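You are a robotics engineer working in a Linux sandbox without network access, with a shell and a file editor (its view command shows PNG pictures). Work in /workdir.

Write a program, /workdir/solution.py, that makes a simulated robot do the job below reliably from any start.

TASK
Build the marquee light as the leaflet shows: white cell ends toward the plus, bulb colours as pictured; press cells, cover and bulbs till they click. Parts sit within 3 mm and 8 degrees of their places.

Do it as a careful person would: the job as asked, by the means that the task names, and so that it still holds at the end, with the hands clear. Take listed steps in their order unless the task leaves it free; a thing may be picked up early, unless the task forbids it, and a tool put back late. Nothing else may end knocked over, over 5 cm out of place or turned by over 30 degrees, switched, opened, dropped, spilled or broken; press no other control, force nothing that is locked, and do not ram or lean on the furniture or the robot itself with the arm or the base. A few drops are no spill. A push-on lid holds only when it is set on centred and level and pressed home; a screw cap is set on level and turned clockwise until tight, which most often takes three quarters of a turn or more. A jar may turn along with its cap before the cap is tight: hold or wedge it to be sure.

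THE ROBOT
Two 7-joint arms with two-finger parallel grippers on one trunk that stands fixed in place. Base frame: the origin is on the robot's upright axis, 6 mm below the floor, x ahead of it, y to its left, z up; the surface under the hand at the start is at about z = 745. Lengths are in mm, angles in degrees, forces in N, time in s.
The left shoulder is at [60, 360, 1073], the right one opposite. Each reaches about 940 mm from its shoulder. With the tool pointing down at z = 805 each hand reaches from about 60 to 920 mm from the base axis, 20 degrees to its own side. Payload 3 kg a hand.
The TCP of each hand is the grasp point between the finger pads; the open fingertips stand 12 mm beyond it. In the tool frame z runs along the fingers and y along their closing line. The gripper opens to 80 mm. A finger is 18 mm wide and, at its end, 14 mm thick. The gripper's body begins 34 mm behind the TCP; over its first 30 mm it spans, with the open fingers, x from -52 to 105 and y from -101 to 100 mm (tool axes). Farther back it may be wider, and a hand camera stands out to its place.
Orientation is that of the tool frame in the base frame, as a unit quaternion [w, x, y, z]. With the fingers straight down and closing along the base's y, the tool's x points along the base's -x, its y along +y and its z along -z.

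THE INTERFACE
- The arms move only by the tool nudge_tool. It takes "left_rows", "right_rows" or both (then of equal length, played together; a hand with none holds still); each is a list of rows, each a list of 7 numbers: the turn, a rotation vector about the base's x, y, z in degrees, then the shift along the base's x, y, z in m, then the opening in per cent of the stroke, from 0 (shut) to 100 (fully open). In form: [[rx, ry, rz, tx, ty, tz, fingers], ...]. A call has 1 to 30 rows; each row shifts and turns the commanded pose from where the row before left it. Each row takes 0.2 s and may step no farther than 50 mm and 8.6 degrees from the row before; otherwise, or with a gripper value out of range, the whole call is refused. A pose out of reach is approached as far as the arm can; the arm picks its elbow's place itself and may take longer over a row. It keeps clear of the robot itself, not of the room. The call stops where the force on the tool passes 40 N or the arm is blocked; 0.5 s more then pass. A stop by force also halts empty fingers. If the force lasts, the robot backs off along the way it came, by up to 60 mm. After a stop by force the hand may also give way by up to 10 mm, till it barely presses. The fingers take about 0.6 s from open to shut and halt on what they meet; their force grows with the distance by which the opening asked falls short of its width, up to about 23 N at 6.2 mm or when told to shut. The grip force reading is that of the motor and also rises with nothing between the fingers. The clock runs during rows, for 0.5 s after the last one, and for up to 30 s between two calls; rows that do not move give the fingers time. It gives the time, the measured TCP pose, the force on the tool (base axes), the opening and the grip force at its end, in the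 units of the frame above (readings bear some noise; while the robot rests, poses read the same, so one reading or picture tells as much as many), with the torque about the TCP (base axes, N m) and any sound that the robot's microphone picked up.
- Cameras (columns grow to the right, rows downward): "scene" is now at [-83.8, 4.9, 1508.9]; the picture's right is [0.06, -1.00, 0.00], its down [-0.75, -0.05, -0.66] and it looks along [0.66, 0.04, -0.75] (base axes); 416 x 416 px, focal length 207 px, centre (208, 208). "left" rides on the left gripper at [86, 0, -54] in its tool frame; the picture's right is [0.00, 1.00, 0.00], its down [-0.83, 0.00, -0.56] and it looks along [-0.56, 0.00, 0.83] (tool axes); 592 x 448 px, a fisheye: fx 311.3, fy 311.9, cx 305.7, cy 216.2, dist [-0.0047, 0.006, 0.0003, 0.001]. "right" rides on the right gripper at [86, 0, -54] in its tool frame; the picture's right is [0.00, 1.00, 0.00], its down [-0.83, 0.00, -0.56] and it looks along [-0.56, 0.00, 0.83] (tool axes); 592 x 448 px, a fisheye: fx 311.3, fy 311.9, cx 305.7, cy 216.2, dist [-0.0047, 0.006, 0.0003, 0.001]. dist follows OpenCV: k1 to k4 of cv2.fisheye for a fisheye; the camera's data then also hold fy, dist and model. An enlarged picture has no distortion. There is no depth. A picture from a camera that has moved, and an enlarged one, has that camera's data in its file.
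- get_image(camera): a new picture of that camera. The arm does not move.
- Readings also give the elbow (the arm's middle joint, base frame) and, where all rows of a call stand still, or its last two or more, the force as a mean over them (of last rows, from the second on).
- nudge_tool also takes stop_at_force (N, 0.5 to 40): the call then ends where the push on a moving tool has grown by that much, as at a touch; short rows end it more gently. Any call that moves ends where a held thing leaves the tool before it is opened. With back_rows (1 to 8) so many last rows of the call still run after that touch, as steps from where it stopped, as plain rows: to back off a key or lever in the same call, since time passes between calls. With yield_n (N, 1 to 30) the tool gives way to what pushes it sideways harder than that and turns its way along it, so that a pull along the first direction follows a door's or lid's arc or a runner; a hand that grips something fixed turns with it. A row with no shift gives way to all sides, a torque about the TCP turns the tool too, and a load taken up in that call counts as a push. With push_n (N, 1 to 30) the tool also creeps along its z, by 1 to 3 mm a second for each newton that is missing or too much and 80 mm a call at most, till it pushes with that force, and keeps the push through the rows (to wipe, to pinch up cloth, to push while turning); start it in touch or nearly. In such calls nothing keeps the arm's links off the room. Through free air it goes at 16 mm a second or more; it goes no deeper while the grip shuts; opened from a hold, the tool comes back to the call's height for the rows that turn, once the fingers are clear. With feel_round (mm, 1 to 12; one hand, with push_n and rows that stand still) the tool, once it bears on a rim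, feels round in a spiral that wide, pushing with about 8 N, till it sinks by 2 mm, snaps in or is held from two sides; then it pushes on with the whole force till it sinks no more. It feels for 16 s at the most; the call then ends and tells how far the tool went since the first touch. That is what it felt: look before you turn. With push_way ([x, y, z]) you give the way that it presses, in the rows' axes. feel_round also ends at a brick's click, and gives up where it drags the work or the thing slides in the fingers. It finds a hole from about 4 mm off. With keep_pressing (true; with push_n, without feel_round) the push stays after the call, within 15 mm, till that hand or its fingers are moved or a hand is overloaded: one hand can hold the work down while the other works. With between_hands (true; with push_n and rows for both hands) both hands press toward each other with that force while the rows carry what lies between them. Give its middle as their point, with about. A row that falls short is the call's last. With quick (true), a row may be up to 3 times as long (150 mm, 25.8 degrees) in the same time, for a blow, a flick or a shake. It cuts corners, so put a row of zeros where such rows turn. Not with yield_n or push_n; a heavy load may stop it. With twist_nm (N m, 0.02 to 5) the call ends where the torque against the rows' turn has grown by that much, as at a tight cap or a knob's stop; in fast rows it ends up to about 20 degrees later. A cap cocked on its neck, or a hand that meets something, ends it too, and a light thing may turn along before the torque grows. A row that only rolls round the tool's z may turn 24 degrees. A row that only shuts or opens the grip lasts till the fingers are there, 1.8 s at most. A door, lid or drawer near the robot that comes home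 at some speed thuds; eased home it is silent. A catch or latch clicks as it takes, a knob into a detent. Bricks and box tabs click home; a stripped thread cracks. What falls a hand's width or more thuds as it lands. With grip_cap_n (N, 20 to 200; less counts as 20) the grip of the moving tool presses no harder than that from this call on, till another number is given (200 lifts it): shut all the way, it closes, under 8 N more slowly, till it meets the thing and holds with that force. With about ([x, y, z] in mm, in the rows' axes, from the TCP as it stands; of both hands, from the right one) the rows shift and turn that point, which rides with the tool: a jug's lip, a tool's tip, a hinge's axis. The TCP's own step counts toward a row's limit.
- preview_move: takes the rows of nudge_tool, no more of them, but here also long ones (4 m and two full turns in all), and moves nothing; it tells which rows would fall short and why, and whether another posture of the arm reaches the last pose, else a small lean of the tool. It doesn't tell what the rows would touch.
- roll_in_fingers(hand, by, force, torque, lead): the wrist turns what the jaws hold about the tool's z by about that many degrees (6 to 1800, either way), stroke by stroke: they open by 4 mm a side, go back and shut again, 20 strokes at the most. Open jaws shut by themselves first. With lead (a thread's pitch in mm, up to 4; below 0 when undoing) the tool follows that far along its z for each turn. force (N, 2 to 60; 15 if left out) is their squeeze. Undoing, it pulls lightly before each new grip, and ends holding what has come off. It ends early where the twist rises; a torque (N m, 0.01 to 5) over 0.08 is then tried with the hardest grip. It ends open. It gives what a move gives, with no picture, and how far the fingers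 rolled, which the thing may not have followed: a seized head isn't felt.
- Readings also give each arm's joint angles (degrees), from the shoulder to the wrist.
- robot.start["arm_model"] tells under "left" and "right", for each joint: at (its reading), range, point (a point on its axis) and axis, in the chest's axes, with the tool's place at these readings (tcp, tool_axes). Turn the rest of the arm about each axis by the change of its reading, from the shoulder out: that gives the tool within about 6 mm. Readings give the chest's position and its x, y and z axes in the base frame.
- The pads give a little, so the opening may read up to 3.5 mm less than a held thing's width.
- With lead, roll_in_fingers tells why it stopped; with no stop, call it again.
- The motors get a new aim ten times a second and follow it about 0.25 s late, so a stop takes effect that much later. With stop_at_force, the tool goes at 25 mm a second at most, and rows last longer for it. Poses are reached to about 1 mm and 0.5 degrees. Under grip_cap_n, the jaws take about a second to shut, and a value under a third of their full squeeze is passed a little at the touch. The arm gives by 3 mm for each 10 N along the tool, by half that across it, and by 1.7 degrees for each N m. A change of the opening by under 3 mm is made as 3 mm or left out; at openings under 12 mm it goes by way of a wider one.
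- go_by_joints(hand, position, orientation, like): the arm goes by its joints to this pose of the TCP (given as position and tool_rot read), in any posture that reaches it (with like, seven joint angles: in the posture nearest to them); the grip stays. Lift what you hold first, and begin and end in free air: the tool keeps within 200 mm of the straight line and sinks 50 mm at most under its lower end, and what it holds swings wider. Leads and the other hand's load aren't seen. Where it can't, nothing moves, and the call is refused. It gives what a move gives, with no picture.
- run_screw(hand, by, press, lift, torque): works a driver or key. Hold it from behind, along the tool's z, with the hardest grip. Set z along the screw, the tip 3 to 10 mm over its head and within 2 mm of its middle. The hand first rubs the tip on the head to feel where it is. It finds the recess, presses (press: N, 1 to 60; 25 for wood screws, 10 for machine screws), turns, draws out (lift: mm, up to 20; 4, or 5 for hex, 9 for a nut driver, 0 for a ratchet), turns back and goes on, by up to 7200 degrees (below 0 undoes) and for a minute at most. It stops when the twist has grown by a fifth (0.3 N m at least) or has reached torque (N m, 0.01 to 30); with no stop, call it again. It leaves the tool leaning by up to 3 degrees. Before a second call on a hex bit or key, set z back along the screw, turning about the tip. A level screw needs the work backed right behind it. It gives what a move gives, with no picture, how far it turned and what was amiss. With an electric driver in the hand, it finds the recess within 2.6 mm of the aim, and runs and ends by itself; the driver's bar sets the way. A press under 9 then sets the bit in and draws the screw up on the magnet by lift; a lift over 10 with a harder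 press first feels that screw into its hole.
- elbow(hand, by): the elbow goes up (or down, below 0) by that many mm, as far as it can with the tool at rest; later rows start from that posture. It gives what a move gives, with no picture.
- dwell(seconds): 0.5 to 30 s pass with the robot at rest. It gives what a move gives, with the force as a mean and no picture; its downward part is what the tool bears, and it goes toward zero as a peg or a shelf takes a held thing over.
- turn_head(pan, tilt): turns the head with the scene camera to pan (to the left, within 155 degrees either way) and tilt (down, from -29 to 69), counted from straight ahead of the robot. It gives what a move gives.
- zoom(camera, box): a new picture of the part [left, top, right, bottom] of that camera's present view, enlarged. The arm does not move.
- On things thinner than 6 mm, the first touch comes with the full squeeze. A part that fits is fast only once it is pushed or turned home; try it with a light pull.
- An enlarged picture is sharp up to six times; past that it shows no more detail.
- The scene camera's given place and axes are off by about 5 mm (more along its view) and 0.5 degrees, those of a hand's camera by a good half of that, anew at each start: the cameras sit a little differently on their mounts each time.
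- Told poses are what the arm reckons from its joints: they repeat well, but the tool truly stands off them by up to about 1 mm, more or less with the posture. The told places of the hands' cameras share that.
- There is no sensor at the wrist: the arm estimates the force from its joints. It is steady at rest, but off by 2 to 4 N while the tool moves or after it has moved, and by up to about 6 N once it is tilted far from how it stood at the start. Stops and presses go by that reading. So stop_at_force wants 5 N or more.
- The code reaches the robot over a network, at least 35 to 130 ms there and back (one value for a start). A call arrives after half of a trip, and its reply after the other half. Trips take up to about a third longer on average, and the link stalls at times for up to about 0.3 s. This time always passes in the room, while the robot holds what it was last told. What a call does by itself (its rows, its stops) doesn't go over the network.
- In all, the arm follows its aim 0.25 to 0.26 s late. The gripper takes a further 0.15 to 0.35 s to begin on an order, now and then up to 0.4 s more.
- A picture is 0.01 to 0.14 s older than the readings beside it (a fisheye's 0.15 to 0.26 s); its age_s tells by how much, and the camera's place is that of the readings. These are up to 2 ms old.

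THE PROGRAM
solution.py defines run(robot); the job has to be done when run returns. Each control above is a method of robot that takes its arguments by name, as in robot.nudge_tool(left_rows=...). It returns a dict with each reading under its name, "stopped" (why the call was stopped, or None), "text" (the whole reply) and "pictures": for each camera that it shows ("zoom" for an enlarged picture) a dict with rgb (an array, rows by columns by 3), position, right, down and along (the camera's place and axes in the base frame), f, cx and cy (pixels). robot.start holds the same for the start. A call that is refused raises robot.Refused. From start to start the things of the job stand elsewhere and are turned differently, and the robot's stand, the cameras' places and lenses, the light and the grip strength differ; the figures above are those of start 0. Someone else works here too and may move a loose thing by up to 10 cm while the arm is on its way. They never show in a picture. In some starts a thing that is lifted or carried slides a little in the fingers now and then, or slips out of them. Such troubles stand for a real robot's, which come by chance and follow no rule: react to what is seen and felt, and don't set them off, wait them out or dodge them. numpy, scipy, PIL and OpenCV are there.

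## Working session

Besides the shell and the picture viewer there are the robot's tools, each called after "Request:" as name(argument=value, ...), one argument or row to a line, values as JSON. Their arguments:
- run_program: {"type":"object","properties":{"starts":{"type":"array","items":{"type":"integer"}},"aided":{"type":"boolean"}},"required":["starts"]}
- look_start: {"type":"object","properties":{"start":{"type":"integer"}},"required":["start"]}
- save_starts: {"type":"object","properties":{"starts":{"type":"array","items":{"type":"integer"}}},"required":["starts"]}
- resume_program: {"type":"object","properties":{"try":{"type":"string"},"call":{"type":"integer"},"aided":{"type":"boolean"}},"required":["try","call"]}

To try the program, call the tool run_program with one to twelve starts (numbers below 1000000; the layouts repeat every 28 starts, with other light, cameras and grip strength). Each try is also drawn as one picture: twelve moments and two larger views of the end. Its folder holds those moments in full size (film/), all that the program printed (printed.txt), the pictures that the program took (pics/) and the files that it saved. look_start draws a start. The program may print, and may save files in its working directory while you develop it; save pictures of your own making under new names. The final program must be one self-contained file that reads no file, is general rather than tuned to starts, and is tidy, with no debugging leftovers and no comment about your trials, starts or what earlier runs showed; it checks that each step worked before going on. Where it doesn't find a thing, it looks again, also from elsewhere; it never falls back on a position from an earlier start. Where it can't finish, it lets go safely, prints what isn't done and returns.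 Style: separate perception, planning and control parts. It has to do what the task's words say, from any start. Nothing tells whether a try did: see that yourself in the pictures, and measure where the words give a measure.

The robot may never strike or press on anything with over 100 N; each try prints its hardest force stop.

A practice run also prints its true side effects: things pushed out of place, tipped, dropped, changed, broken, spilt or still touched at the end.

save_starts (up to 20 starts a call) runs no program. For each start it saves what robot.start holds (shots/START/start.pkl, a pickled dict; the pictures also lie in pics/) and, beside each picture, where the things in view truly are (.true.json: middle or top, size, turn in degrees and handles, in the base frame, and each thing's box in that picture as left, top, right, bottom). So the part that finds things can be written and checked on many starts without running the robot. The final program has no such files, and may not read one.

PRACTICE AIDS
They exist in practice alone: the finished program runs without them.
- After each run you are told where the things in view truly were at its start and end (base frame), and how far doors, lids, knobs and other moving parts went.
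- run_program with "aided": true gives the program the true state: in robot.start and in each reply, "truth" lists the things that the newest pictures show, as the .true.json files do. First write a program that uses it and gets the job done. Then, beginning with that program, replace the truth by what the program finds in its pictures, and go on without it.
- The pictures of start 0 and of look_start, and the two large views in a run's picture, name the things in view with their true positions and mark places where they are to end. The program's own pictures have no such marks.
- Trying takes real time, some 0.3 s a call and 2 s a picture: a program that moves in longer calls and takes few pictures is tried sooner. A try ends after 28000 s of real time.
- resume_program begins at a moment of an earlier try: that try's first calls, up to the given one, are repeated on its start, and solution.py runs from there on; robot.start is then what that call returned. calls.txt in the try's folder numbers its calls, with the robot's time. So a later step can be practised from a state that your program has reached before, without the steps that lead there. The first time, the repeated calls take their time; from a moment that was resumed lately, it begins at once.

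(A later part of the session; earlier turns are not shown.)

```bash
cd /workdir && cat src/d_kinematics.py src/e_planning.py
```

```text
# ======================================================================================
# Planning: what an arm can reach
# ======================================================================================

class Kinematics:
    """Predicts the postures that an arm takes on its way, for many paths at once."""

    TURN_LEVER = 300.
    UPRIGHT_JOINTS = np.array([1., 1., 0., 1., 0., 1., 1.])

    def __init__(self, start, side):
        model = start['arm_model'][side]
        self.side = side
        chest, chest_axes = np.array(start['chest position']), np.array(start['chest axes'])
        self.zero = np.array(model['at'])
        self.limits = np.array(model['range'])
        self.pivots = np.array(model['point']) @ chest_axes + chest
        self.hinges = unit(np.array(model['axis']) @ chest_axes)
        self.tcp = np.array(model['tcp']) @ chest_axes + chest
        self.tool = (np.array(model['tool_axes']) @ chest_axes).T
        self.shoulder = self.pivots[0, :2]
        self.sense = np.sign(self.hinges[0, 2])

    def distance(self, pose):
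        return length(pose[..., :2] - self.shoulder)

    def azimuth(self, pose):
        return heading(pose[..., :2] - self.shoulder)

    def within(self, pose, near, far):
        """The pose, moved along its line from the shoulder into a range of distances."""
        pose = np.array(pose, float)
        radius = np.clip(self.distance(pose), near, far)
        pose[..., :2] = self.shoulder + radius[..., None] * direction(self.azimuth(pose))
        return pose

    def unwound(self, pose):
        """The same pose, with its yaw counted as the wrist has to turn to it."""
        pose = np.array(pose, float)
        middle = self.azimuth(pose) - self.sense * self.limits[6].mean()
        pose[..., YAW] = middle + wrap(pose[..., YAW] - middle)
        return pose

    def forward(self, joints):
        turn = np.tile(np.eye(3), (len(joints), 1, 1))
        shift = np.zeros((len(joints), 3))
        pivots, hinges = [], []
        for pivot, hinge, angle in zip(self.pivots, self.hinges, (joints - self.zero).T):
            pivots.append(turn @ pivot + shift)
            hinges.append(turn @ hinge)
            turn = turn @ Rotation.from_rotvec(np.outer(angle, hinge), degrees=True).as_matrix()
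            shift = pivots[-1] - turn @ pivot
        return turn @ self.tcp + shift, turn @ self.tool, np.stack(pivots, 1), np.stack(hinges, 1)

    def step(self, joints, poses, free=1.):
        """One least-motion step toward the poses; also gives the error before it."""
        tcp, tool, pivots, hinges = self.forward(joints)
        spin = np.cross(tool, tool_axes(poses), axis=1).sum(2) / 2
        error = np.hstack([poses[:, :3] - tcp, self.TURN_LEVER * spin])
        effect = np.dstack([np.cross(hinges, tcp[:, None] - pivots), self.TURN_LEVER * hinges])
        effect = np.swapaxes(effect, 1, 2) * free
        pull = np.linalg.solve(effect @ np.swapaxes(effect, 1, 2) + 100 * np.eye(6), error[..., None])
        change = np.degrees((effect * pull).sum(1))
        return joints + np.clip(change, -30, 30), length(error)

    def upright(self, poses):
        """The postures with the elbow on top, for poses with the fingers straight down."""
        joints = np.tile([0., 15., 0., 120., 0., 45., 0.], (len(poses), 1))
        joints[:, 0] = self.sense * self.azimuth(poses)
        joints[:, 6] = self.sense * (self.azimuth(poses) - poses[:, YAW])
        for _ in range(4):
            joints, _ = self.step(joints, poses, self.UPRIGHT_JOINTS)
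        return joints

    def follow(self, path):
        """Least joint margin along each path (negative if out of reach), and the last posture."""
        joints = self.upright(path[0])
        margin = self.margin(joints)
        for start, end in zip(path, path[1:]):
            steps = 2 + int(np.abs(end - start)[:, PITCH].max() / 6)
            for share in [*np.linspace(0, 1, steps + 1)[1:], 1, 1]:
                joints, error = self.step(joints, start + share * (end - start))
                margin = np.minimum(margin, self.margin(joints))
            margin[error > 1] = -1
        return margin, joints

    def wrist_points(self, joints):
        """Points on the underside of the wrist's housing."""
        _, _, pivots, hinges = self.forward(joints)
        bowl = np.vstack([at_height(arc((0, 0), radius, 0, 315, 8), z) for radius, z in arc((0, 0), 56, -75, 0, 3)])
        centres = pivots[:, 5, None] + np.linspace(-60, 60, 5)[:, None] * hinges[:, 5, None]
        return (centres[:, :, None] + bowl).reshape(len(joints), -1, 3)

    def margin(self, joints):
        return np.minimum(joints - self.limits[:, 0], self.limits[:, 1] - joints).min(1)


# ======================================================================================
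# Planning: keeping clear
# ======================================================================================

LEAST_CLEARANCE, GOOD_CLEARANCE = 2.5, 9.
HEIGHT_WORTH = 1.8          # heights are known better than places, so a gap above counts for more
TALL_MARGIN = 8.
CARRY_HEIGHT, HOVER_HEIGHT = 105., 78.


def clearance(world, points, ignore=None):
    """Each point's distance from the table and what stands on it, as far as that matters."""
    flat = points.reshape(-1, 3)
    gaps = world.room_at(flat) - TALL_MARGIN + world.daring
    low = np.flatnonzero(flat[:, 2] < world.table + 70)
    for thing in world.things:
        near = low[np.abs(flat[low, :2] - thing.pose[:2]).max(1) < thing.kind.size + GOOD_CLEARANCE]
        if thing is ignore or not len(near):
            continue
        blocks = np.float32(thing.kind.blocks[:1 if thing.standing else None])
        x, y, half_x, half_y, top, corner, bevel = blocks.T
        near = near[flat[near, 2] < thing.pose[2] + top.max() + GOOD_CLEARANCE]
        u, v, w = np.float32(to_local(level(thing.pose), flat[near])).T[..., None]
        aside = corner_distance(abs(u - x) - half_x, abs(v - y) - half_y, corner)
        above = np.maximum(w - top, HEIGHT_WORTH * (w - top))
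        gaps[near] = np.minimum(gaps[near], corner_distance(aside, above, bevel).min(1))
    return np.minimum(gaps + world.daring, HEIGHT_WORTH * (flat[:, 2] - world.table)).reshape(points.shape[:-1])


def corner_distance(a, b, radius):
    """Signed distance from a rounded corner, given the distances from its two faces."""
    a, b = a + radius, b + radius
    return np.hypot(np.maximum(a, 0), np.maximum(b, 0)) + np.minimum(np.maximum(a, b), 0) - radius


def crowding(world, points, ignore=None):
    """For each set of points, a cost that grows as they near things, and is infinite at a touch."""
    gaps = clearance(world, points, ignore)
    cost = np.sqrt((ramp(gaps, GOOD_CLEARANCE, LEAST_CLEARANCE) ** 4).sum(-1))
    return np.where(gaps.min(-1) < LEAST_CLEARANCE, np.inf, 2 * cost)


def hand_at(poses, openings):
    """Points on the hand; those of the fingers are set higher, as they are meant to come near the table."""
    points, spread = hand_points()
    points = (points + np.multiply.outer(openings, spread)) @ np.swapaxes(tool_axes(poses), -1, -2)
    return points + poses[..., None, :3] + np.outer(np.where(spread[:, 1], 3, -2), UP[:3])


def upright_near(world, arm, poses, room=130.):
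    """Poses near the given ones at which the hand points down and is free to turn about."""
    poses = level(arm.within(poses, 340, 720))
    poses[..., 2] = np.maximum(poses[..., 2], world.table + CARRY_HEIGHT)
    for _ in range(12):
        lack = np.maximum(room - world.room_at(poses), 0)
        poses = arm.within(poses, 340, np.maximum(arm.distance(poses) - np.minimum(2 * lack, 30), 340))
    return poses


def hover_over(world, poses):
    poses = np.array(poses)
    poses[..., 2] = np.maximum(poses[..., 2] + 45, world.table + HOVER_HEIGHT)
    return poses


def route(world, arm, start, end, room):
    """Upright poses from near `start` to near `end` on which the hand swings with the arm."""
    ends = upright_near(world, arm, np.array([start, end]), room)
    polar = np.column_stack([arm.azimuth(ends), arm.distance(ends), ends[:, 2]])
    way = [pose_of(*arm.shoulder + radius * direction(azimuth), z, start[YAW] + azimuth - polar[0, 0])
           for azimuth, radius, z in np.linspace(*polar, 2 + int(length(ends[1, :2] - ends[0, :2]) / 85))]
    return list(upright_near(world, arm, np.array(way), room))


def strain(world, arm, poses, ignore=None):
    """For each pose, a cost that grows toward the arm's limits, and is infinite beyond them."""
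    poses = arm.unwound(poses)
    start, hover = upright_near(world, arm, poses), hover_over(world, poses)
    margin, joints = arm.follow([start, hover, poses])
    cost = 3 * ramp(margin, 15, 2) ** 2 + 4 * ramp(joints[:, 3], 70, 30) ** 2
    cost += crowding(world, arm.wrist_points(joints), ignore)
    cost += crowding(world, hand_at((start + hover) / 2, FULL_OPENING / 2), ignore)
    return np.where(margin < 2, np.inf, cost)


def rate(world, arm, poses, openings, thing):
    """How awkward it is for an arm to take or leave `thing` at each of these tool poses."""
    flat, openings = poses.reshape(-1, 6), np.broadcast_to(openings, poses.shape[:-1]).ravel()
    cost = np.where(arm.distance(flat) < 905, 0., np.inf)
    for term in (lambda some: crowding(world, hand_at(flat[some], openings[some]), thing),
                 lambda some: strain(world, arm, flat[some], thing)):
        open_ones = np.flatnonzero(np.isfinite(cost))
        for first in range(0, len(open_ones), 600):
            cost[open_ones[first:first + 600]] += term(open_ones[first:first + 600])
    return cost.reshape(poses.shape[:-1])


def can_reach(world, arm, pose, opening, thing):
    fits = clearance(world, hand_at(pose, opening), thing).min() > .5
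    return fits and np.isfinite(strain(world, arm, pose[None], thing)[0])


def vantage(arm, target, height, turn=0., far=600., back=0.):
    """A tool pose whose camera looks at the target from as straight above as the arm allows."""
    yaw = arm.azimuth(target) + turn
    eye = arm.within([*target[:2] - back * direction(yaw), target[2] + height], 280, far)
    pose = pose_of(*eye, yaw, 20 - np.degrees(np.arctan2((target[:2] - eye[:2]) @ direction(yaw), height)))
    pose[:3] -= tool_axes(pose) @ CAMERA_PLACE
    return pose


def close_vantage(world, arm, target, turn=0.):
    """A vantage for a close look that keeps the hand away from tall things."""
    reaches = range(580 if turn else 630, 300, -20)
    poses = np.array([vantage(arm, target, 260, turn, far, 3 * abs(turn)) for far in reaches])
    roomy = world.room_at(hand_at(poses, FULL_OPENING)).min(1) > 25
    return poses[roomy.argmax() if roomy.any() else -1]


# ======================================================================================
# Planning: grasps
# ======================================================================================

PICK_GAP, RELEASE_GAP, TIGHT_GAP = 15., 8., 6.
TIP_GAP = 2.2
PITCHES = (0, -12, -24, 22, 36, 50)


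@dataclass(eq=False)
class Grasp:
    tool: np.ndarray        # pose of the hand
    part: np.ndarray        # pose of the thing that it goes with
    width: float
    cost: float
    firm: bool              # good enough to fit the thing with
    style: tuple            # equal for grasps that hold the thing alike

    def tool_for(self, part):
        return carried(self.tool, self.part, part)


def grasp_at(part, anchor, turn, pitch, width, under, cost=0., firm=True, low_side=2.5):
    """Pinches `anchor` of a level part so that the fingertips reach `under` mm below it.

    A leaning hand holds it toward the lower side of its pads.
    """
    tool = pose_of(*to_world(level(part), np.array([anchor]))[0], part[YAW] + turn, pitch)
    cos, sin = direction(abs(pitch))
    across = low_side * ramp(abs(pitch), 0, 24)
    along = FINGERTIP + ((FINGER_HALF_WIDTH - across) * sin - under) / cos
    tool[:3] -= tool_axes(tool) @ [-np.sign(pitch) * across, 0, max(along, 5)]
    return Grasp(tool, part, width, cost, firm, (*anchor, turn, pitch, low_side, firm))


def lying_bulb_grasps(part):
    """A bulb can be stood up only if the fingers close square to its stem, leaning well over."""
    middle, width, under = (0, 0, 0), 2 * GLOBE_RADIUS, GLOBE_RADIUS - TIP_GAP
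    for turn, pitch, cost in ((180, 50, 0), (180, 45, .5), (180, 40, 1.5), (0, -24, 2.5), (0, -29, 3)):
        yield grasp_at(part, middle, turn, pitch, width, under, cost)
    for turn, pitch in product(range(0, 360, 5), PITCHES):
        askew = abs(wrap(2 * turn)) / 2
        if askew <= 45:
            anchor, span, cost = middle, width, abs(pitch) / 40 + (askew / 35) ** 2
        else:
            anchor, span, cost = (6 * ramp(askew, 45, 80), 0, 0), 35, abs(pitch) / 40 + 10 - askew / 18
        yield grasp_at(part, anchor, turn, pitch, span, under, cost, False)
        if pitch == PITCHES[-1]:
            yield grasp_at(part, anchor, turn, pitch, span, under, cost + 6, False, low_side=-.5)


def standing_bulb_grasps(part):
    for yaw, (turn, pitch) in product(range(0, 360, 15), [(180, 0), (180, -12), (180, -24), (0, 25), (0, 50)]):
        yield grasp_at(pose_of(*part[:3], yaw, 90), (0, 0, 0), turn, pitch, 2 * GLOBE_RADIUS,
                       GLOBE_RADIUS - TIP_GAP, abs(pitch) / 25)


def pinches(kind):
    """Where a flat or long part can be pinched: (anchor, closing direction, width, cost, firm)."""
    if kind is CELL:
        return ([((x, 0, 0), 90, 14, abs(x) / 6, x == 0) for x in (0, -10, 10, -18, 18)]
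                + [((0, y, 0), 0, 50, 3 + abs(y) / 2, False) for y in (0, -4, 4, -7, 7)])
    if kind is BOARD:
        pairs = [SOCKETS[first:first + 2] for first in (0, 1, 2, 8, 9, 10)]
        return [((*(a + b) / 2, BOARD_TOP + 8), heading(a - b), length(a - b) + 16, length(a + b) / 60, True)
                for a, b in pairs]
    if kind is COVER:
        return [((x, 0, 10), 90, 29.4, abs(x) / 8, x == 0) for x in (0, -15, 15, -30, 30, -45, 45)]
    if kind is ONE:
        return [((0, y, 7), 0, 36, abs(y - 4) / 8, abs(y - 4) < 25) for y in (4, -8, 16, -20, 28, -35, -50)]
    return [((*43 * direction(angle), 7), angle, 38, abs(angle - 45) / 25, angle > -20)
            for angle in range(45, -121, -15)]


def grasps_of(thing):
    if thing.kind in BULBS:
        return list((standing_bulb_grasps if thing.standing else lying_bulb_grasps)(thing.pose))
    return [grasp_at(thing.pose, anchor, closing + side, pitch, width, 7 - TIP_GAP, cost + abs(pitch) / 12, firm, 5.5)
            for (anchor, closing, width, cost, firm), side, pitch in product(pinches(thing.kind), (-90, 90), PITCHES)]


# ======================================================================================
# Planning: transfers
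# ======================================================================================

REGRASP_COST, DEAD_END_COST = 6., 40.
BOARD_SHIFT, BOARD_TURN = 40., 18.


@dataclass(eq=False)
class Transfer:
    """One arm takes a thing and leaves it at `goal`: in a seat, or on the table for a better grasp."""
    cost: float
    arm: Kinematics = None
    grasp: Grasp = None
    opening: float = FULL_OPENING
    goal: np.ndarray = None
    seat: np.ndarray = None


def cheapest(transfers, count=1):
    return sorted((t for t in transfers if np.isfinite(t.cost)), key=lambda t: t.cost)[:count]


def best_of(transfers):
    return next(iter(cheapest(transfers)), None)


def rate_grasps(world, arm, thing, grasps, parts, gap):
    """Costs of each grasp (rows) with the thing at each of these poses (columns)."""
    tools = np.array([grasp.tool_for(parts) for grasp in grasps]).reshape(len(grasps), len(parts), 6)
    return rate(world, arm, tools, np.array([grasp.width + gap for grasp in grasps])[:, None], thing)


def with_best_goal(world, thing, way, goals, costs):
    costs = costs + rate_grasps(world, way.arm, thing, [way.grasp], goals, PICK_GAP)[0]
    return replace(way, cost=way.cost + costs.min(), goal=goals[costs.argmin()])


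def ways_to_take(world, arm, thing):
    """The best feasible grasp of each style, as transfers that lack a goal."""
    ways = [Transfer(grasp.cost + cost, arm, grasp, grasp.width + gap)
            for grasp in grasps_of(thing) for gap, cost in ((PICK_GAP, 0), (TIGHT_GAP, 3))]
    tools = np.array([way.grasp.tool for way in ways])
    costs = rate(world, arm, tools, [way.opening for way in ways], thing)
    on_body = hand_points()[1][:, 1] == 0       # only the fingers may touch the thing itself
    costs[clearance(world, hand_at(tools, 0.)[:, on_body]).min(1) < LEAST_CLEARANCE] = np.inf
    for failed in thing.failed:
        costs += 3 * ramp(length(difference(tools, failed)), 40, 10)
    ways = cheapest([replace(way, cost=way.cost + cost) for way, cost in zip(ways, costs)], None)
    return cheapest({way.grasp.style: way for way in reversed(ways)}.values(), None)


def ways_to_seat(world, thing, ways, seats):
    """Completes ways of one arm with the best seat for each; a symmetric part may turn in its seat."""
    ways = [way for way in ways if way.grasp.firm]
    if not ways or not seats:
        return []
    turns = range(0, 360, max(thing.kind.symmetry, 6))
    seats = np.array([seat + pose_of(0, 0, 0, turn) for seat in seats for turn in turns])
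    goals = world.on_board(seats)
    costs = rate_grasps(world, ways[0].arm, thing, [way.grasp for way in ways], goals, RELEASE_GAP)
    return [replace(way, cost=way.cost + row.min(), goal=goals[row.argmin()], seat=seats[row.argmin()])
            for way, row in zip(ways, costs)]


def ways_from_table(world, arm, thing, seats):
    """The ways in which an arm could seat the thing if it lay just right on the open table."""
    lying = Thing(thing.kind, world.lying_pose(thing.kind, (0, 0), 0))
    return ways_to_seat(world, thing, [Transfer(grasp.cost, arm, grasp) for grasp in grasps_of(lying)], seats)


def free_places(world, arms, thing):
    """Poses on the open table at which the thing can be laid down, with a cost for each."""
    kind = thing.kind
    low, high = world.area.min(0)[0], world.area.max(0)[0]
    spots = np.array([spot for spot in product(*map(np.arange, low, high, (15, 15)))
                      if cv2.pointPolygonTest(world.area, np.float32(spot).tolist(), True) > 30])
    places = np.array([[world.lying_pose(kind, spot, yaw) for yaw in range(0, 360, 20)] for spot in spots])
    footprint = np.vstack([resample(rectangle(*b[2:4], b[5], b[:2]), 12)[0] for b in kind.blocks[-12:]])
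    gaps = world.free_space(thing).at(to_world(level(places), at_height(footprint, 0))).min(-1)
    costs = 5 * ramp(gaps, 35, 10) ** 2 + length(spots - world.board.pose[:2])[:, None] / 300
    costs[gaps < 10] = np.inf
    chosen = []
    for spot in np.argsort(costs.min(1) + ramp(np.max([arm.distance(spots) for arm in arms], 0), 700, 900)):
        if np.isfinite(costs[spot].min()) and len(chosen) < 24 and all(length(spots[chosen] - spots[spot]) > 50):
            chosen.append(spot)
    usable = np.isfinite(costs[chosen])
    return places[chosen][usable], costs[chosen][usable]


def ways_by_table(world, arms, thing, takes, seats):
    """Transfers that lay the thing down where one of the arms can take it well and seat it."""
    places, place_costs = free_places(world, arms, thing)
    if not len(places):
        return []
    onward = DEAD_END_COST + np.min([arm.distance(places) for arm in arms], 0) / 50
    for arm in arms:
        for way in cheapest(ways_from_table(world, arm, thing, seats), 2):
            onward = np.minimum(onward, way.cost + rate_grasps(world, arm, thing, [way.grasp], places, PICK_GAP)[0])
    best = np.argsort(onward + place_costs)[:150]
    goals, rest = places[best], (onward + place_costs)[best] + REGRASP_COST
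    if thing.kind not in BULBS:
        slant = thing.pose - level(thing.pose)
        goals = goals + slant + thing.kind.size * np.sin(np.radians(length(slant))) * UP
    return [with_best_goal(world, thing, way, goals, rest) for ways in takes for way in ways[:4]]


def plan_transfer(world, arms, thing, seats):
    """The next move that brings a thing toward one of these seats, or None if there is none."""
    takes = [ways_to_take(world, arm, thing) for arm in arms]
    transfers = [way for ways in takes for way in ways_to_seat(world, thing, ways, seats)]
    if all(transfer.cost > 2 * REGRASP_COST for transfer in transfers):
        transfers += ways_by_table(world, arms, thing, takes, seats)
    return best_of(transfers)


def plan_next_move(world, arms, thing, seats):
    """The thing, or else a neighbour that is in the way, with its transfer; nearer misses come last."""
    others = [other for kind in PARTS for other in world.loose(kind) if other is not thing]
    gaps = {other: length((other.pose - thing.pose)[:2]) - other.kind.size - thing.kind.size for other in others}
    neighbours = sorted((other for other in others if gaps[other] < 30), key=gaps.get)
    for daring, mover in product((0, 2, 4), [thing, *neighbours]):
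        transfer = plan_transfer(world.with_daring(daring), arms, mover, seats if mover is thing else [])
        if transfer:
            return mover, transfer
    return thing, None


def plan_set_down(world, arms, thing, transfer):
    """Where to leave a held thing: on the open table, or else where it came from."""
    best = best_of(ways_by_table(world, arms, thing, [[transfer]], []))
    return best.goal if best else thing.pose


def seat_cost(world, arms, kind, seat):
    ways = [way for arm in arms for way in ways_from_table(world, arm, Thing(kind, seat), [seat])]
    return min(DEAD_END_COST, *(way.cost for way in ways))


def plan_board_shift(world, arms):
    """Where open seats are hard to reach: a part of the board, and a transfer that slides it nearer by that."""
    start = world.board.pose
    seats = [(kind, seat) for kind, seats in STEPS for seat in world.open_seats(seats)]
    hard = [entry for entry in seats if seat_cost(world, arms, *entry) > 10]
    if not hard:
        return None, None
    moves = np.array([np.zeros(6)] + [
        pose_of(*steps * BOARD_SHIFT * direction(heading(-start) + aside), 0, turn * BOARD_TURN)
        for steps, aside, turn in product((1, 2, 3), range(-60, 61, 20), (-1, -.5, 0, .5, 1))])
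    goals, cleared = start + moves, world.without_board()
    gaps = cleared.free_space().at(to_world(goals, at_height(resample(BOARD.outline, 10)[0], 0)))
    costs = ramp(gaps, 8, 0).sum(1) + abs(moves[:, YAW]) / 10 + np.maximum(length(moves[:, :2]) - BOARD_SHIFT, 0) / 3
    least = np.inf
    for index in np.argsort(costs):
        world.move_board(goals[index])
        costs[index] += sum(seat_cost(world, arms, *entry) for entry in hard) if costs[index] < least else np.inf
        least = min(least, costs[index])
    world.move_board(start)
    handles = {}
    for handle in [world.board, *world.seated(COVER), *world.seated(ONE)]:
        for way in cheapest((way for arm in arms for way in ways_to_take(world, arm, handle)), 4):
            handles[with_best_goal(cleared, None, way, carried(handle.pose, start, goals), costs)] = handle
    best = best_of(handles)
    return (handles[best], best) if best and costs.argmin() > 0 else (None, None)


def plan_press(world, arms, thing, point):
    """An arm and a tool pose whose shut fingertips rest on a point of the thing, or None."""
    tools = np.array([pose_of(*point, yaw, pitch) for yaw in range(0, 360, 10) for pitch in PITCHES])
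    tools[:, :3] -= FINGERTIP * tool_axes(tools)[..., 2]
    costs = np.array([rate(world, arm, tools, 0., thing) + abs(tools[:, PITCH]) / 10 for arm in arms])
    index, best = np.unravel_index(costs.argmin(), costs.shape)
    return (arms[index], tools[best]) if np.isfinite(costs.min()) else None
```

```bash
cd /workdir && sed -n 1,340p src/c_perception.py
```

```text
# ======================================================================================
# Perception: pictures
# ======================================================================================

WOOD_CHROMA = (.18, -.35)


def chroma(rgb, dark=8.):
    """Log ratios of red and of blue to green; they fade out at levels under `dark`."""
    red, green, blue = np.moveaxis(np.log(rgb + np.float32(dark)), -1, 0)
    return red - green, blue - green


def paint_share(rgb, paint):
    """How much each pixel looks like a paint, from 0 to 1; 'bright' is its log brightness."""
    if paint == 'bright':
        return np.log(rgb[..., 1] + 8.)
    if paint == 'shade':
        red = np.ascontiguousarray(rgb[..., 0])
        around = cv2.medianBlur(red, 15)
        return ramp(np.log((around + 8.) / (red + 8.)), .04, .3) * (around > 70)
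    a, b = chroma(rgb)
    if paint == 'glossy gold':      # as pale as wood where it mirrors a lamp
        return np.maximum(paint_share(rgb, 'gold'), .4 * ramp(b, -.1, -.25))
    if paint in ('gold', 'yellow'):
        return ramp(b, -.6, -.9) * ramp(chroma(rgb, 40.)[1], -.35, -.6) * ramp(a, .55, .4)
    if paint == 'purple':
        return ramp(b, -.05, .25) * ramp(b - .5 * a, -.05, .1) * ramp(a, -.1, .1)
    if paint == 'pink':
        return ramp(a + b, .05, .35) * ramp(a - b, 0, .12)
    if paint == 'teal':
        return ramp(a, -.05, -.4)
    return ramp(np.hypot(a, b), .28, .17)


class View:
    """One enlarged picture of a hand camera, with where the camera and the hand stood."""

    def __init__(self, picture, tcp, tool, width, mount, gains):
        self.rgb = picture['rgb']
        self.smooth = cv2.GaussianBlur(np.minimum(self.rgb * np.float32(gains), 255), (0, 0), .8)
        self.focal = picture['f']
        self.centre = np.array([picture['cx'], picture['cy']]) - .5
        self.told_eye = np.array(picture['position'])
        self.told_axes = np.array([picture[name] for name in ('right', 'down', 'along')]).T
        self.tcp, self.tool, self.width = tcp, tool, width
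        self.correct(mount)
        self.range = np.inf
        self.clear = np.zeros(self.rgb.shape[:2], bool)
        self.clear[4:-4, 4:-4] = True
        self._hide_hand()

    def correct(self, mount):
        """Applies the camera's mounting error: a shift and a rotation vector in the tool frame."""
        self.eye = self.told_eye + self.tool @ mount[:3]
        self.axes = Rotation.from_rotvec(self.tool @ mount[3:], degrees=True).as_matrix() @ self.told_axes

    def project(self, points):
        rays = (points - self.eye) @ self.axes
        return self.centre + self.focal * rays[..., :2] / np.maximum(rays[..., 2:], 1)

    def scale(self, points):
        """Pixels per mm at these points."""
        return self.focal / np.maximum((points - self.eye) @ self.axes[:, 2], 1)

    def slide(self, point, z):
        """The point at height z that shows where `point` shows."""
        return self.eye + (point - self.eye) * (z - self.eye[2]) / (point[2] - self.eye[2])

    def frames(self, points):
        return np.abs(self.project(points) - len(self.rgb) / 2).max(-1) < len(self.rgb) / 2 - 5

    def sees(self, points):
        u, v = np.moveaxis(np.clip(self.project(points), 0, len(self.rgb) - 1).astype(int), -1, 0)
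        return self.clear[v, u] & (length(points - self.eye) < self.range)

    def colours(self, pixels):
        grid = np.float32(pixels).reshape(-1, pixels.shape[-2], 2)
        found = cv2.remap(self.smooth, grid, None, cv2.INTER_LINEAR, borderMode=cv2.BORDER_REPLICATE)
        return found.reshape(*pixels.shape[:-1], 3)

    def share(self, points, paint):
        return paint_share(self.colours(self.project(points)), paint)

    def hide(self, points):
        """Leaves what lies behind the hull of these points out of all measurements."""
        cv2.fillConvexPoly(self.clear.view(np.uint8), cv2.convexHull(np.int32(self.project(points))), 0)

    def hide_thing(self, kind, pose):
        for x, y, half_x, half_y, top, corner, _ in kind.blocks:
            outline = rectangle(half_x + 1, half_y + 1, corner, (x, y))
            self.hide(to_world(pose, np.vstack([at_height(outline, z) for z in (-kind.rest, top)])))

    def pad_edges(self):
        points, tangents = finger_edges(self.width)
        return self.tcp + points @ self.tool.T, tangents @ self.tool.T

    def _hide_hand(self):
        pieces = [list(product((-20, 21), (-102, 102), (-36, -70)))]
        for side, corners in product((-1, 1), ([0, 1, 2, 7], [2, 3, 6, 7], [3, 4, 5, 6])):
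            pieces.append([(x, side * (self.width / 2 + y), z) for y, z in FINGER_PROFILE[corners] for x in (-10, 10)])
        for piece in pieces:
            self.hide(self.tcp + np.array(piece) @ self.tool.T)


# ======================================================================================
# Perception: measuring a thing by its edges
# ======================================================================================

@dataclass
class Match:
    """Model points with the picture edges that were found for them."""
    view: View
    points: np.ndarray
    pixels: np.ndarray
    normals: np.ndarray
    scale: np.ndarray
    sought: int

    def misses(self, world):
        return ((self.pixels - self.view.project(world)) * self.normals).sum(1) / self.scale


def paint_ends(profiles, paint):
    """How sharply a paint gives way to another colour along each row of samples."""
    def slope(values):
        return 7.5 * ndimage.gaussian_filter1d(values, 3, axis=1, order=1)

    if paint == 'bright':
        return -slope(paint_share(profiles, paint))
    a, b = chroma(profiles, 20.)
    change = length(slope(np.dstack([2 * a, b, .3 * np.log(profiles.sum(2) + 60)])))
    return change * np.roll(paint_share(profiles, paint), 6, axis=1)


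def match_edges(view, paint, points, world, tangents, reach, on_hand=False):
    """Looks across each edge, up to `reach` mm either way, for where the paint ends."""
    visible = view.frames(world) if on_hand else view.sees(world)
    if visible.sum() < 3:
        return None
    points, world, tangents = points[visible], world[visible], tangents[visible]
    pixels, scale = view.project(world), view.scale(world)
    normals = unit(view.project(world + .1 * tangents) - pixels)[:, ::-1] * [-1, 1]
    span = np.maximum(reach * scale, 2.5)[:, None]
    offsets = np.arange(-np.ceil(span.max()) - 6, np.ceil(span.max()) + 6.1, .5)
    profile = view.colours(pixels[:, None] + offsets[:, None] * normals[:, None])
    drop = paint_ends(profile, paint)
    response = np.maximum(drop, 0) * np.exp(-.5 * (offsets / span) ** 2)
    if reach <= 1:
        response = ramp(drop, .05, .3) * length(ndimage.gaussian_filter1d(profile, 1.2, axis=1, order=1))
    best = np.clip((response * (np.abs(offsets) <= span)).argmax(1), 1, len(offsets) - 2)
    rows = np.arange(len(best))
    before, peak, after = (response[rows, best + k] for k in (-1, 0, 1))
    found = (drop[rows, best] > .12) & (peak >= np.maximum(before, after))
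    shift = offsets[best] + .25 * (after - before) / np.maximum(2 * peak - before - after, 1e-6)
    pixels = pixels + shift[:, None] * normals
    return Match(view, points[found], pixels[found], normals[found], scale[found], len(found))


def match_thing(edges, pose, views, reach):
    matches = [match_edges(view, paint, points, to_world(pose, points), tangents @ axes(pose).T, reach)
               for view in views for shape in edges
               for paint, points, tangents in shape.edges(to_local(pose, view.eye))]
    return [match for match in matches if match]


def solve(misses, values, spread, tolerance):
    """Robust least squares; `spread` is how far each value is expected to lie from zero."""
    for _ in range(4):
        error = misses(values)
        slope = np.array([misses(values + .01 * step) - error for step in np.eye(len(values))]) / .01
        weighted = slope / (tolerance ** 2 + error ** 2) / 4 / (1 + (error / tolerance / 3) ** 2)
        values = values - np.linalg.solve(weighted @ slope.T + np.diag(spread ** -2.),
                                          weighted @ error + values / spread ** 2)
    return values


def measure(edges, guess, views, spread, reaches=(5, 2.5, 1, .6)):
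    """The pose that lays the edges onto the pictures, and the share of them that was found there.

    A last unknown takes up how much blur makes all outlines seem too wide or too narrow.
    """
    change, spread = np.zeros(7), np.maximum([*spread, min(.2, .7 / views[0].scale(guess[:3]))], .01)

    def misses(values):
        turn, place = axes(guess + values[:6]), guess[:3] + values[:3]
        return np.hstack([m.misses(m.points @ turn.T + place) for m in matches]) - values[6]

    for reach in reaches:
        matches = match_thing(edges, guess + change[:6], views, reach)
        if not matches:
            return guess, 0.
        change = solve(misses, change, spread, max(reach / 3, .2))
    close = np.abs(misses(change)) < np.maximum(.5, 1.2 / np.hstack([m.scale for m in matches]))
    worth = np.hstack([np.full(len(m.points), min(1, 30 / m.sought)) for m in matches])
    return guess + change[:6], close @ worth / max(sum(min(m.sought, 30) for m in matches), 20)


def camera_shift(view):
    """The shift of a hand's camera that lays the pads' edges best onto its picture."""
    points, tangents = view.pad_edges()
    outward = .6 * unit(np.cross(view.eye - points, tangents))
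    across = np.arange(-7, 7.1, .5)
    shifts = np.array(list(product(across, across, np.arange(-12, 12.1, 1.5)))) @ view.axes.T
    light, dark = (view.share(points + side * outward - shifts[:, None], 'bright') for side in (1, -1))
    return shifts[np.clip(light - dark, 0, .8).sum(1).argmax()] @ view.tool


def colour_gains(views, board):
    """Gains that even out a camera's colour cast, from the wood of the table round the board."""
    loops = [resample(rectangle(126 + gap, 114 + gap), 6)[0] for gap in (20, 35, 50)]
    ring = to_world(board, at_height(np.vstack(loops), 0))
    a, b = chroma(np.vstack([view.colours(view.project(ring))[view.sees(ring)] for view in views]))
    return np.exp(np.clip([WOOD_CHROMA[0] - np.median(a), 0, WOOD_CHROMA[1] - np.median(b)], -.2, .2))


def calibrate(views, board):
    """A hand camera's mounting error and the board's pose, from pictures of it and of the pads.

    The first view has to show both pads.
    """
    change, spread = np.zeros(11), np.array([4, 4, 4, .5, .5, .5, 10, 10, 10, 5, .2])
    change[:3] = camera_shift(views[0])

    def misses(values):
        for view in views:
            view.correct(values[:6])
        pose = board + [*values[6:10], 0, 0]
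        return np.hstack([(m.misses(to_world(pose, m.points)) - values[10]) / 2 for m in on_board]
                         + [m.misses(m.points) for m in on_pads if m])

    for reach in (10, 6, 3, 1, 1, .6):
        on_pads = []
        for view in views:
            view.correct(change[:6])
            points, tangents = view.pad_edges()
            on_pads.append(match_edges(view, 'bright', points, points, tangents, 1, on_hand=True))
        on_board = match_thing(BOARD.edges[:1 if reach > 5 else None], board + [*change[6:10], 0, 0], views, reach)
        change = solve(misses, change, spread, max(reach / 3, .2))
    return change[:6], board + [*change[6:10], 0, 0]


# ======================================================================================
# Perception: finding things
# ======================================================================================

USUAL_TABLE = 745.
CELL_SIZE = 1.5
OWN_STAND = 450.        # within this distance of the base axis, the pictures show the robot itself
LEAFLET_LEAN = .5
LEAST_SUPPORT = .5
USUAL_SLIP = np.array([.6, .6, 1.2])      # along the tool's axes
LEAST_SCORE = {BOARD: .4, RACK: .36, CRADLE: .12}


def board_in_scene(picture):
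    """Roughly where the head's camera sees the board, or None."""
    a, b = chroma(picture['rgb'])
    _, _, stats, centres = cv2.connectedComponentsWithStats(np.uint8((b > .25) & (b > a) & (a > .1)))
    frame = np.array([picture[name] for name in ('right', 'down', 'along')])
    rays = at_height((centres[1:] - [picture['cx'], picture['cy']]) / picture['f'], 1) @ frame
    places = picture['position'] + rays * (USUAL_TABLE + BOARD_TOP - picture['position'][2]) / rays[:, 2:]
    areas = stats[1:, cv2.CC_STAT_AREA] * (rays[:, 2] < 0) * (length(places[:, :2]) < 1100)
    return places[areas.argmax()] if areas.max(initial=0) > 400 else None


@lru_cache(maxsize=None)
def stencils(kind, yaw):
    """For each paint of a kind, weights that reward it on the thing and punish it around."""
    slack = 3 * (kind in (FIVE, ONE, COVER))      # their sides show in a slanting view
    half = int(length(kind.outline).max() / CELL_SIZE) + slack + 6
    turn = axes(pose_of(0, 0, 0, yaw))[:2, :2]
    inside = {}
    for paint, outline, holes in kind.patches:
        loops = [np.int32(16 * (half + loop @ turn.T / CELL_SIZE)) for loop in (outline, *holes)]
        cv2.fillPoly(inside.setdefault(paint, np.zeros((2 * half + 1,) * 2, np.uint8)), loops, 1, shift=4)
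    area = sum(int(mask.sum()) for mask in inside.values())
    weights = {}
    for paint, mask in inside.items():
        outside = ndimage.distance_transform_edt(mask == 0) - slack
        around = (outside > 0) & (outside < 4.1)
        weights[paint] = np.float32(mask - around * (mask.sum() / around.sum())) / area
    return weights


class TopView:
    """The pictures laid out on a level plane, as if seen from straight above."""

    def __init__(self, views, low, high, z):
        self.views, self.low, self.z = views, np.array(low, float), z
        xs, ys = (np.arange(a, b, CELL_SIZE) for a, b in zip(low, high))
        self.points = points = np.dstack([*np.meshgrid(xs, ys), np.full((len(ys), len(xs)), z)])
        steepness = np.array([view.sees(points) * unit(view.eye - points)[..., 2] for view in views])
        self.source, self.seen = steepness.argmax(0), steepness.max(0) > 0
        self.rgb = np.zeros(points.shape, np.uint8)
        for index, view in enumerate(views):
            self.rgb[self.source == index] = view.colours(view.project(points))[self.source == index]
        self.unexplained = self.seen.astype(np.uint8)

    def cells(self, points):
        return np.int32(np.round((points[..., :2] - self.low) / CELL_SIZE))

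    def shows(self, thing):
        columns, rows = self.cells(to_world(thing.pose, at_height(thing.kind.outline, 0))).T
        return ndimage.map_coordinates(self.seen.view(np.uint8), [rows, columns], order=0).mean() > .8

    def explain(self, thing, margin=4):
        """Takes a thing out of the further search."""
        outlines = [outline for _, outline, _ in thing.kind.patches]
        for outline in [rectangle(*thing.kind.blocks[0, 2:4])] if thing.kind in HOLDERS else outlines:
            loop = [self.cells(to_world(level(thing.pose), at_height(outline, 0)))]
            cv2.fillPoly(self.unexplained, loop, 0)
            cv2.polylines(self.unexplained, loop, True, 0, int(2 * margin / CELL_SIZE))

    def sightings(self, kind):
        """Yields places that look like this kind, best first, as (pose, view)."""
        shares = {paint: np.float32(paint_share(self.rgb, paint) * self.unexplained) for paint in stencils(kind, 0)}
        if shares[kind.paint].sum() < .4 * (stencils(kind, 0)[kind.paint] > 0).sum() and kind is not CRADLE:
            return
        best, yaws = np.zeros(self.seen.shape, np.float32), np.zeros(self.seen.shape)
        for yaw in range(0, kind.symmetry, 3 if kind.size > 50 else 10):
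            score = sum(cv2.filter2D(shares[paint], -1, weights, borderType=cv2.BORDER_CONSTANT)
                        for paint, weights in stencils(kind, yaw).items())
            yaws[score > best] = yaw
            best = np.maximum(best, score)
        for _ in range(kind.count + 3):
            _, score, _, (column, row) = cv2.minMaxLoc(best)
            if score < LEAST_SCORE.get(kind, .42):
                return
            place = self.low + CELL_SIZE * np.array([column, row])
            yield pose_of(*place, self.z, yaws[row, column]), self.views[self.source[row, column]]
            cv2.circle(best, (column, row), int(.7 * kind.size / CELL_SIZE), 0, -1)

    def tall_things(self):
        """Cells that show neither wood, nor floor, nor a known thing: the leaflet, a cup, walls."""
        foreign = (paint_share(self.rgb, 'grey') > .8) | (paint_share(self.rgb, 'pink') > .5)
        foreign &= (self.rgb[..., 0] > 70) & (self.unexplained > 0) & (length(self.points[..., :2]) > OWN_STAND)
        closed = cv2.morphologyEx(foreign.astype(np.uint8), cv2.MORPH_CLOSE, np.ones((5, 5)))
```

```bash
cd /workdir && sed -n 341,640p src/c_perception.py
```

```text
        cores = cv2.morphologyEx(closed, cv2.MORPH_OPEN, np.ones((11, 11)))
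        return ndimage.binary_propagation(cores, mask=cv2.morphologyEx(closed, cv2.MORPH_OPEN, np.ones((3, 3))))


def find_board(views, near):
    """The board's pose, if it shows within some 150 mm of a point on its top; else None."""
    top = TopView(views, near[:2] - 320, near[:2] + 320, near[2])
    for pose, view in top.sightings(BOARD):
        return measure(BOARD.edges[:1], pose - BOARD_TOP * UP, [view], (5, 5, .3, 3, 0, 0), (10, 6, 3))[0]
    return None


def best_fit(fits):
    return max(fits, key=lambda fit: fit[1])


def look_alikes(kind, pose):
    """The pose, and for the numeral one also that with its flag at the other end."""
    return [pose, pose + pose_of(0, 0, 0, 180)] if kind is ONE else [pose]


def measure_in_hand(kind, guess, view):
    """The pose of a held part, which may have slid or swung a little since it was gripped.

    A bulb's distance from the camera and its tilt toward it hardly show, so they are taken as most likely.
    """
    swing = 0 if kind in BULBS else 4
    pose, support = measure(kind.edges, guess, [view], (1.5, 1.5, 1.5, 3, swing, 3), (5, 4, 2.5, 1.5, 1, .5))
    if kind in BULBS:
        ray = unit(pose[:3] - view.eye)
        along, error = np.array([ray, (pose - guess)[:3]]) @ view.tool / USUAL_SLIP
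        pose[:3] -= ray * (along @ error) / (along @ along)
    return pose, support


def white_end_shows(pose, view):
    """Whether a cell's white end is at the side of its coloured part where the pose has it."""
    spots = np.array([[(x + along, 0, 3) for along in range(-3, 4)] for x in (16, -32)])
    tint = np.hypot(*chroma(view.colours(view.project(to_world(pose, spots))))).mean(1)
    return tint[0] < tint[1]


NECK_SPOTS = np.array([(x, *(r * d)) for x, r in ((9.5, 6.5), (11.5, 6), (11.5, 3))
                       for d in direction(np.arange(0, 360, 30))])
STEM_SPOTS = np.array([(x, *(2.5 * d)) for x in range(15, 24, 2) for d in direction(np.arange(0, 360, 60))])


def stem_evidence(kind, poses, view):
    """How well a picture shows a bulb's neck, and a stem that is less yellow than wood, at each pose."""
    neck, stem = to_world(poses, NECK_SPOTS), to_world(poses, STEM_SPOTS)
    tint = np.hypot(*chroma(view.colours(view.project(stem))))
    like_neck, like_stem = view.share(neck, kind.paint) - .5, 2 - 2.2 * ramp(tint, 0, np.median(tint))
    total = 0
    for spots, likeness in ((neck, like_neck), (stem, like_stem)):
        beside_globe = length(np.cross(unit(spots - view.eye), poses[:, None, :3] - view.eye)) > GLOBE_RADIUS + .4
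        total = total + (likeness * beside_globe * view.sees(spots)).mean(1)
    return total


class DistanceMap:
    """How far each place on the table lies from the nearest cell that isn't free."""

    def __init__(self, free, origin):
        self.distances = CELL_SIZE * np.minimum(cv2.distanceTransform(np.uint8(free), cv2.DIST_L2, 5), 1000)
        self.origin = origin

    def at(self, points):
        cells = (points[..., 1::-1] - self.origin[::-1]).reshape(-1, 2).T / CELL_SIZE
        return ndimage.map_coordinates(self.distances, cells, order=1, mode='nearest').reshape(points.shape[:-1])


class World:
    """What is known of the table and the things on it."""

    def __init__(self, board):
        self.board = Thing(BOARD, board)
        self.table = board[2]
        self.things = [self.board]
        self.room = self.leaflet = DistanceMap(np.ones((2, 2)), np.zeros(2))
        self.lean = np.zeros(2)
        self.area = None
        self.daring = 0

    def with_daring(self, daring):
        """The same world, in which the hand may come that much nearer to things."""
        world = copy(self)
        world.daring = daring
        return world

    def without_board(self):
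        world = copy(self)
        world.things = [thing for thing in self.things if thing.seat is None and thing is not self.board]
        return world

    def loose(self, kind):
        return [thing for thing in self.things if thing.kind is kind and thing.seat is None]

    def seated(self, kind):
        return [thing for thing in self.things if thing.kind is kind and thing.seat is not None]

    def missing(self, kind):
        return kind.count > sum(thing.kind is kind for thing in self.things)

    def forget(self, thing):
        self.things = [other for other in self.things if other is not thing]

    def lying_pose(self, kind, spot, yaw):
        return pose_of(*spot, self.table + kind.rest, yaw, LYING_PITCH if kind in BULBS else 0)

    def on_board(self, seat):
        return carried(seat, np.zeros(6), self.board.pose)

    def move_board(self, pose):
        self.board.pose = pose
        for thing in self.things:
            if thing.seat is not None:
                thing.pose = self.on_board(thing.seat)

    def open_seats(self, seats):
        taken = np.array([thing.seat[:3] for thing in self.things if thing.seat is not None]).reshape(-1, 3)
        return [seat for seat in seats if all(length(taken - seat[:3]) > 1)]

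    def follow_board(self, *views):
        """Measures the board anew by its outline and open sockets; False if it isn't where it was."""
        for view in views:
            view.range = 2.3 * (view.eye[2] - self.table - SOCKET_TOP)
            for thing in self.things:
                if thing.home and thing.kind in (COVER, *BULBS):
                    view.hide_thing(thing.kind, thing.pose)
        sockets = [seat[:2] for kind, seats in STEPS if kind in BULBS for seat in self.open_seats(seats)]
        outlines = BOARD.edges[:1] + [numeral_face(t.kind, t.seat) for t in self.seated(ONE) + self.seated(FIVE)]
        pose = pose_of(*self.board.pose[:2], self.table, self.board.pose[YAW])
        pose, _ = measure(outlines, pose, views, (5, 5, .1, 2, 0, 0), (6, 3))
        edges = outlines + (socket_rims(sockets) if sockets else [])
        pose, support = measure(edges, pose, views, (2, 2, .3, 1, 0, 0), (2, 1.5, 1, .6))
        if support < (.4 if len(views) == 1 else .3):       # two pictures never quite agree
            return False
        self.move_board(pose)
        self.table += (pose[2] - self.table) / 4
        return True

    def check_seats(self, view):
        """Parts that don't show in their seats count as loose again, and are looked for on the board."""
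        for thing in [t for t in self.things if t.seat is not None and not (t.kind.catch and t.home)]:
            if thing.kind is CELL and self.seated(COVER) or not thing.kind.catch and self.seated(BULBS[0]):
                continue
            outline = numeral_face(thing.kind) if thing.kind in (ONE, FIVE) else thing.kind.edges[0]
            pose, support = best_fit(measure([outline], pose, [view], (3, 3, .5, 3, 0, 0))
                                     for pose in look_alikes(thing.kind, thing.pose))
            error = np.abs(difference(pose, thing.pose))
            if support < LEAST_SUPPORT or length(error[:2]) > 2.5 or error[YAW] > 4:
                thing.seat, thing.home = None, False
                self.take_in([view], self.board.pose[:2] - 220, self.board.pose[:2] + 220)

    def room_at(self, points):
        """Level distance to the nearest tall thing."""
        leaned = points[..., :2] - self.lean * (points[..., 2:3] - self.table)
        return np.minimum(self.room.at(points), self.leaflet.at(leaned))

    def free_space(self, ignore=None):
        """A map of the distance to the nearest thing of any height."""
        free = np.uint8(np.minimum(self.room.distances, self.leaflet.distances) > 40)
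        for thing in self.things:
            for x, y, half_x, half_y, _, corner, _ in thing.kind.blocks if thing is not ignore else []:
                loop = to_world(level(thing.pose), at_height(rectangle(half_x, half_y, corner, (x, y)), 0))
                cv2.fillConvexPoly(free, np.int32((loop[:, :2] - self.room.origin) / CELL_SIZE), 0)
        return DistanceMap(free, self.room.origin)

    def ground_at(self, point, kind):
        """Height of the flat top on which a thing of this kind would lie at a point."""
        tops = [self.table]
        for thing in self.things:
            if thing.kind in (BOARD, RACK, CRADLE, ONE, FIVE) and thing.kind is not kind:
                _, _, half_x, half_y, top, _, _ = thing.kind.blocks[0]
                outline = rectangle(half_x, half_y) if thing.kind in HOLDERS else thing.kind.outline
                if cv2.pointPolygonTest(np.float32(outline), to_local(thing.pose, point)[:2].tolist(), True) > -4:
                    tops.append(thing.pose[2] + top)
        return max(tops)

    def take_in(self, views, low, high, sought=()):
        """Brings the things within a rectangle of the table up to date with these pictures.

        Those of the `sought` things that should have shown and didn't are dropped.
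        """
        top = TopView(views, low, high, self.table + GLOBE_RADIUS)
        for kind in (RACK, *PARTS):
            if len(self.seated(kind)) < kind.count:
                self._find(kind, top, sought)
            else:
                self._merge(kind, [], self.loose(kind))
            for thing in self.loose(kind) if kind in (FIVE, ONE, COVER, CELL) else []:
                top.explain(thing, 2)
        return top

    def _find(self, kind, top, sought=()):
        found = []
        for pose, view in top.sightings(kind):
            thing = self._confirm(kind, pose, view, found)
            if thing and top.shows(thing):
                found.append(thing)
            if len(found) + len(self.seated(kind)) == kind.count:
                break
        self._merge(kind, found, [thing for thing in sought if thing.kind is kind and top.shows(thing)])

    def map_room(self, top):
        """Notes where tall things and the cradle stand, and the part of the table that the kit lay on.

        The tall thing next to the board is the leaflet, which leans away from it.
        """
        for thing in self.things:
            top.explain(thing, 16)
        tall, middle = top.tall_things(), self.board.pose[:2]
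        anything = DistanceMap(~tall, top.low)
        ring = direction(np.arange(360))
        back = -unit(anything.at(middle + 60 * ring) @ ring)
        ahead, aside = np.moveaxis(to_local(pose_of(*middle, 0, heading(back)), top.points), -1, 0)[:2]
        leaflet = ndimage.binary_propagation(tall & (ahead > 0) & (abs(aside) < 200), mask=tall & (abs(aside) < 340))
        self.leaflet, self.room = DistanceMap(~leaflet, top.low), DistanceMap(leaflet | ~tall, top.low)
        self.lean = LEAFLET_LEAN * back
        if self.area is None:
            corners = np.vstack([to_world(t.pose, at_height(t.kind.outline, 0)) for t in self.things])
            self.area = cv2.convexHull(np.float32(corners[:, :2]))
        elsewhere = cv2.fillConvexPoly(np.ones_like(top.unexplained), top.cells(self.area), 0)
        near_kit = DistanceMap(elsewhere, top.low).distances < 60
        top.unexplained = np.uint8(top.seen & near_kit & (anything.distances > 10))
        for thing in self.things:
            if thing.kind is not CRADLE:
                top.explain(thing, 5 if thing.kind is CELL else 12)
        self._find(CRADLE, top)

    def refine(self, kind, pose, view):
        """Measures a loose thing; on the bare table its height and slant are known beforehand."""
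        views = [view]
        if pose[PITCH] > 60:
            return measure(kind.edges, pose, views, (5, 5, 1, 0, 0, 0))
        if kind.size > 50:
            pose, _ = measure(kind.edges[:1], pose, views, (5, 5, .3, 10, 0, 0), (8,))
        flat, support = measure(kind.edges, pose, views, (5, 5, .3, 10, 0, 0))
        raised = pose[2] - kind.rest - self.table > 2
        if raised or kind is CELL:
            free, free_support = measure(kind.edges, flat, views, (5, 5, 4, 10, 6, 0 if kind.rest else 4))
            if raised or free_support > support + .15:
                return free, free_support
        return flat, support

    def identify(self, kind, pose, view):
        """Measures a loose thing, beginning with each way in which it might be turned."""
        if not kind.edges:
            return pose, 1
        poses = self._bulb_poses(kind, pose[:3], view) if kind in BULBS else look_alikes(kind, pose)
        pose, support = best_fit(self.refine(kind, pose, view) for pose in poses)
        if kind in BULBS and pose[PITCH] < 60 and support < .8:
            stem_hidden = self.refine(kind, pose_of(*pose[:3], heading(pose[:3] - view.eye), LYING_PITCH), view)
            if stem_hidden[1] > support + .13:
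                return stem_hidden
        return pose, support

    def _confirm(self, kind, sighting, view, found):
        """Checks a sighting against the picture's edges; gives the thing, or None."""
        seen = sighting[:3]
        patches = [to_world(pose, kind.middle)[0] for pose in (sighting, *(t.pose for t in found + self.seated(kind)))]
        if any(length(view.slide(patch, patches[0][2]) - patches[0]) < .45 * kind.size for patch in patches[1:]):
            return None
        ground = self.ground_at(seen, kind)
        rises = (0, 10) if ground > self.table and kind not in BULBS else (0,)
        places = [view.slide(seen, ground + rise + kind.rest + kind.top) - kind.top * UP[:3] for rise in rises]
        pose, support = best_fit(self.identify(kind, pose_of(*place, sighting[YAW]), view) for place in places)
        if support < LEAST_SUPPORT or kind is CELL and not white_end_shows(pose, view):
            return None
        return Thing(kind, pose)

    def _bulb_poses(self, kind, place, view):
        """How a bulb at this place may be turned: standing in the rack, or lying in one of two ways."""
        globe = Turned((kind.paint, arc((0, 0), GLOBE_RADIUS, 0, 180, 19)))
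        place = measure([globe], pose_of(*place), [view], (5, 5, .3, 0, 0, 0), (3, 1.5, .6))[0][:3]
        for rack in self.loose(RACK):
            holes = to_world(rack.pose, at_height(RACK_HOLES, RACK.top + GLOBE_OVER_HOLE))
            standing = pose_of(*view.slide(place, holes[0, 2]), pitch=90)
            if length(holes - standing[:3]).min() < 5:
                return [standing]
        lying = np.array([pose_of(*place, yaw, LYING_PITCH) for yaw in range(0, 360, 5)])
        evidence = ndimage.gaussian_filter1d(stem_evidence(kind, lying, view), 1, mode='wrap')
        peaks = np.flatnonzero(evidence == ndimage.maximum_filter1d(evidence, 15, mode='wrap'))
        peaks = peaks[np.argsort(evidence[peaks])[-2:]]
        return lying[peaks[evidence[peaks] > evidence.max() - .25]]

    def _merge(self, kind, found, gone):
        """Known things take their new poses; those that weren't found stay unless they are `gone`."""
        known, current = self.loose(kind), []
        for thing in found:
            same = [t for t in known if t not in current and length(t.pose[:2] - thing.pose[:2]) < 15]
            if same:
                same[0].pose = thing.pose
            current.append(same[0] if same else thing)
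        current += [t for t in known if t not in current and t not in gone]
        self.things = [t for t in self.things if t not in known] + current[:1 if kind.count == 1 else None]
```

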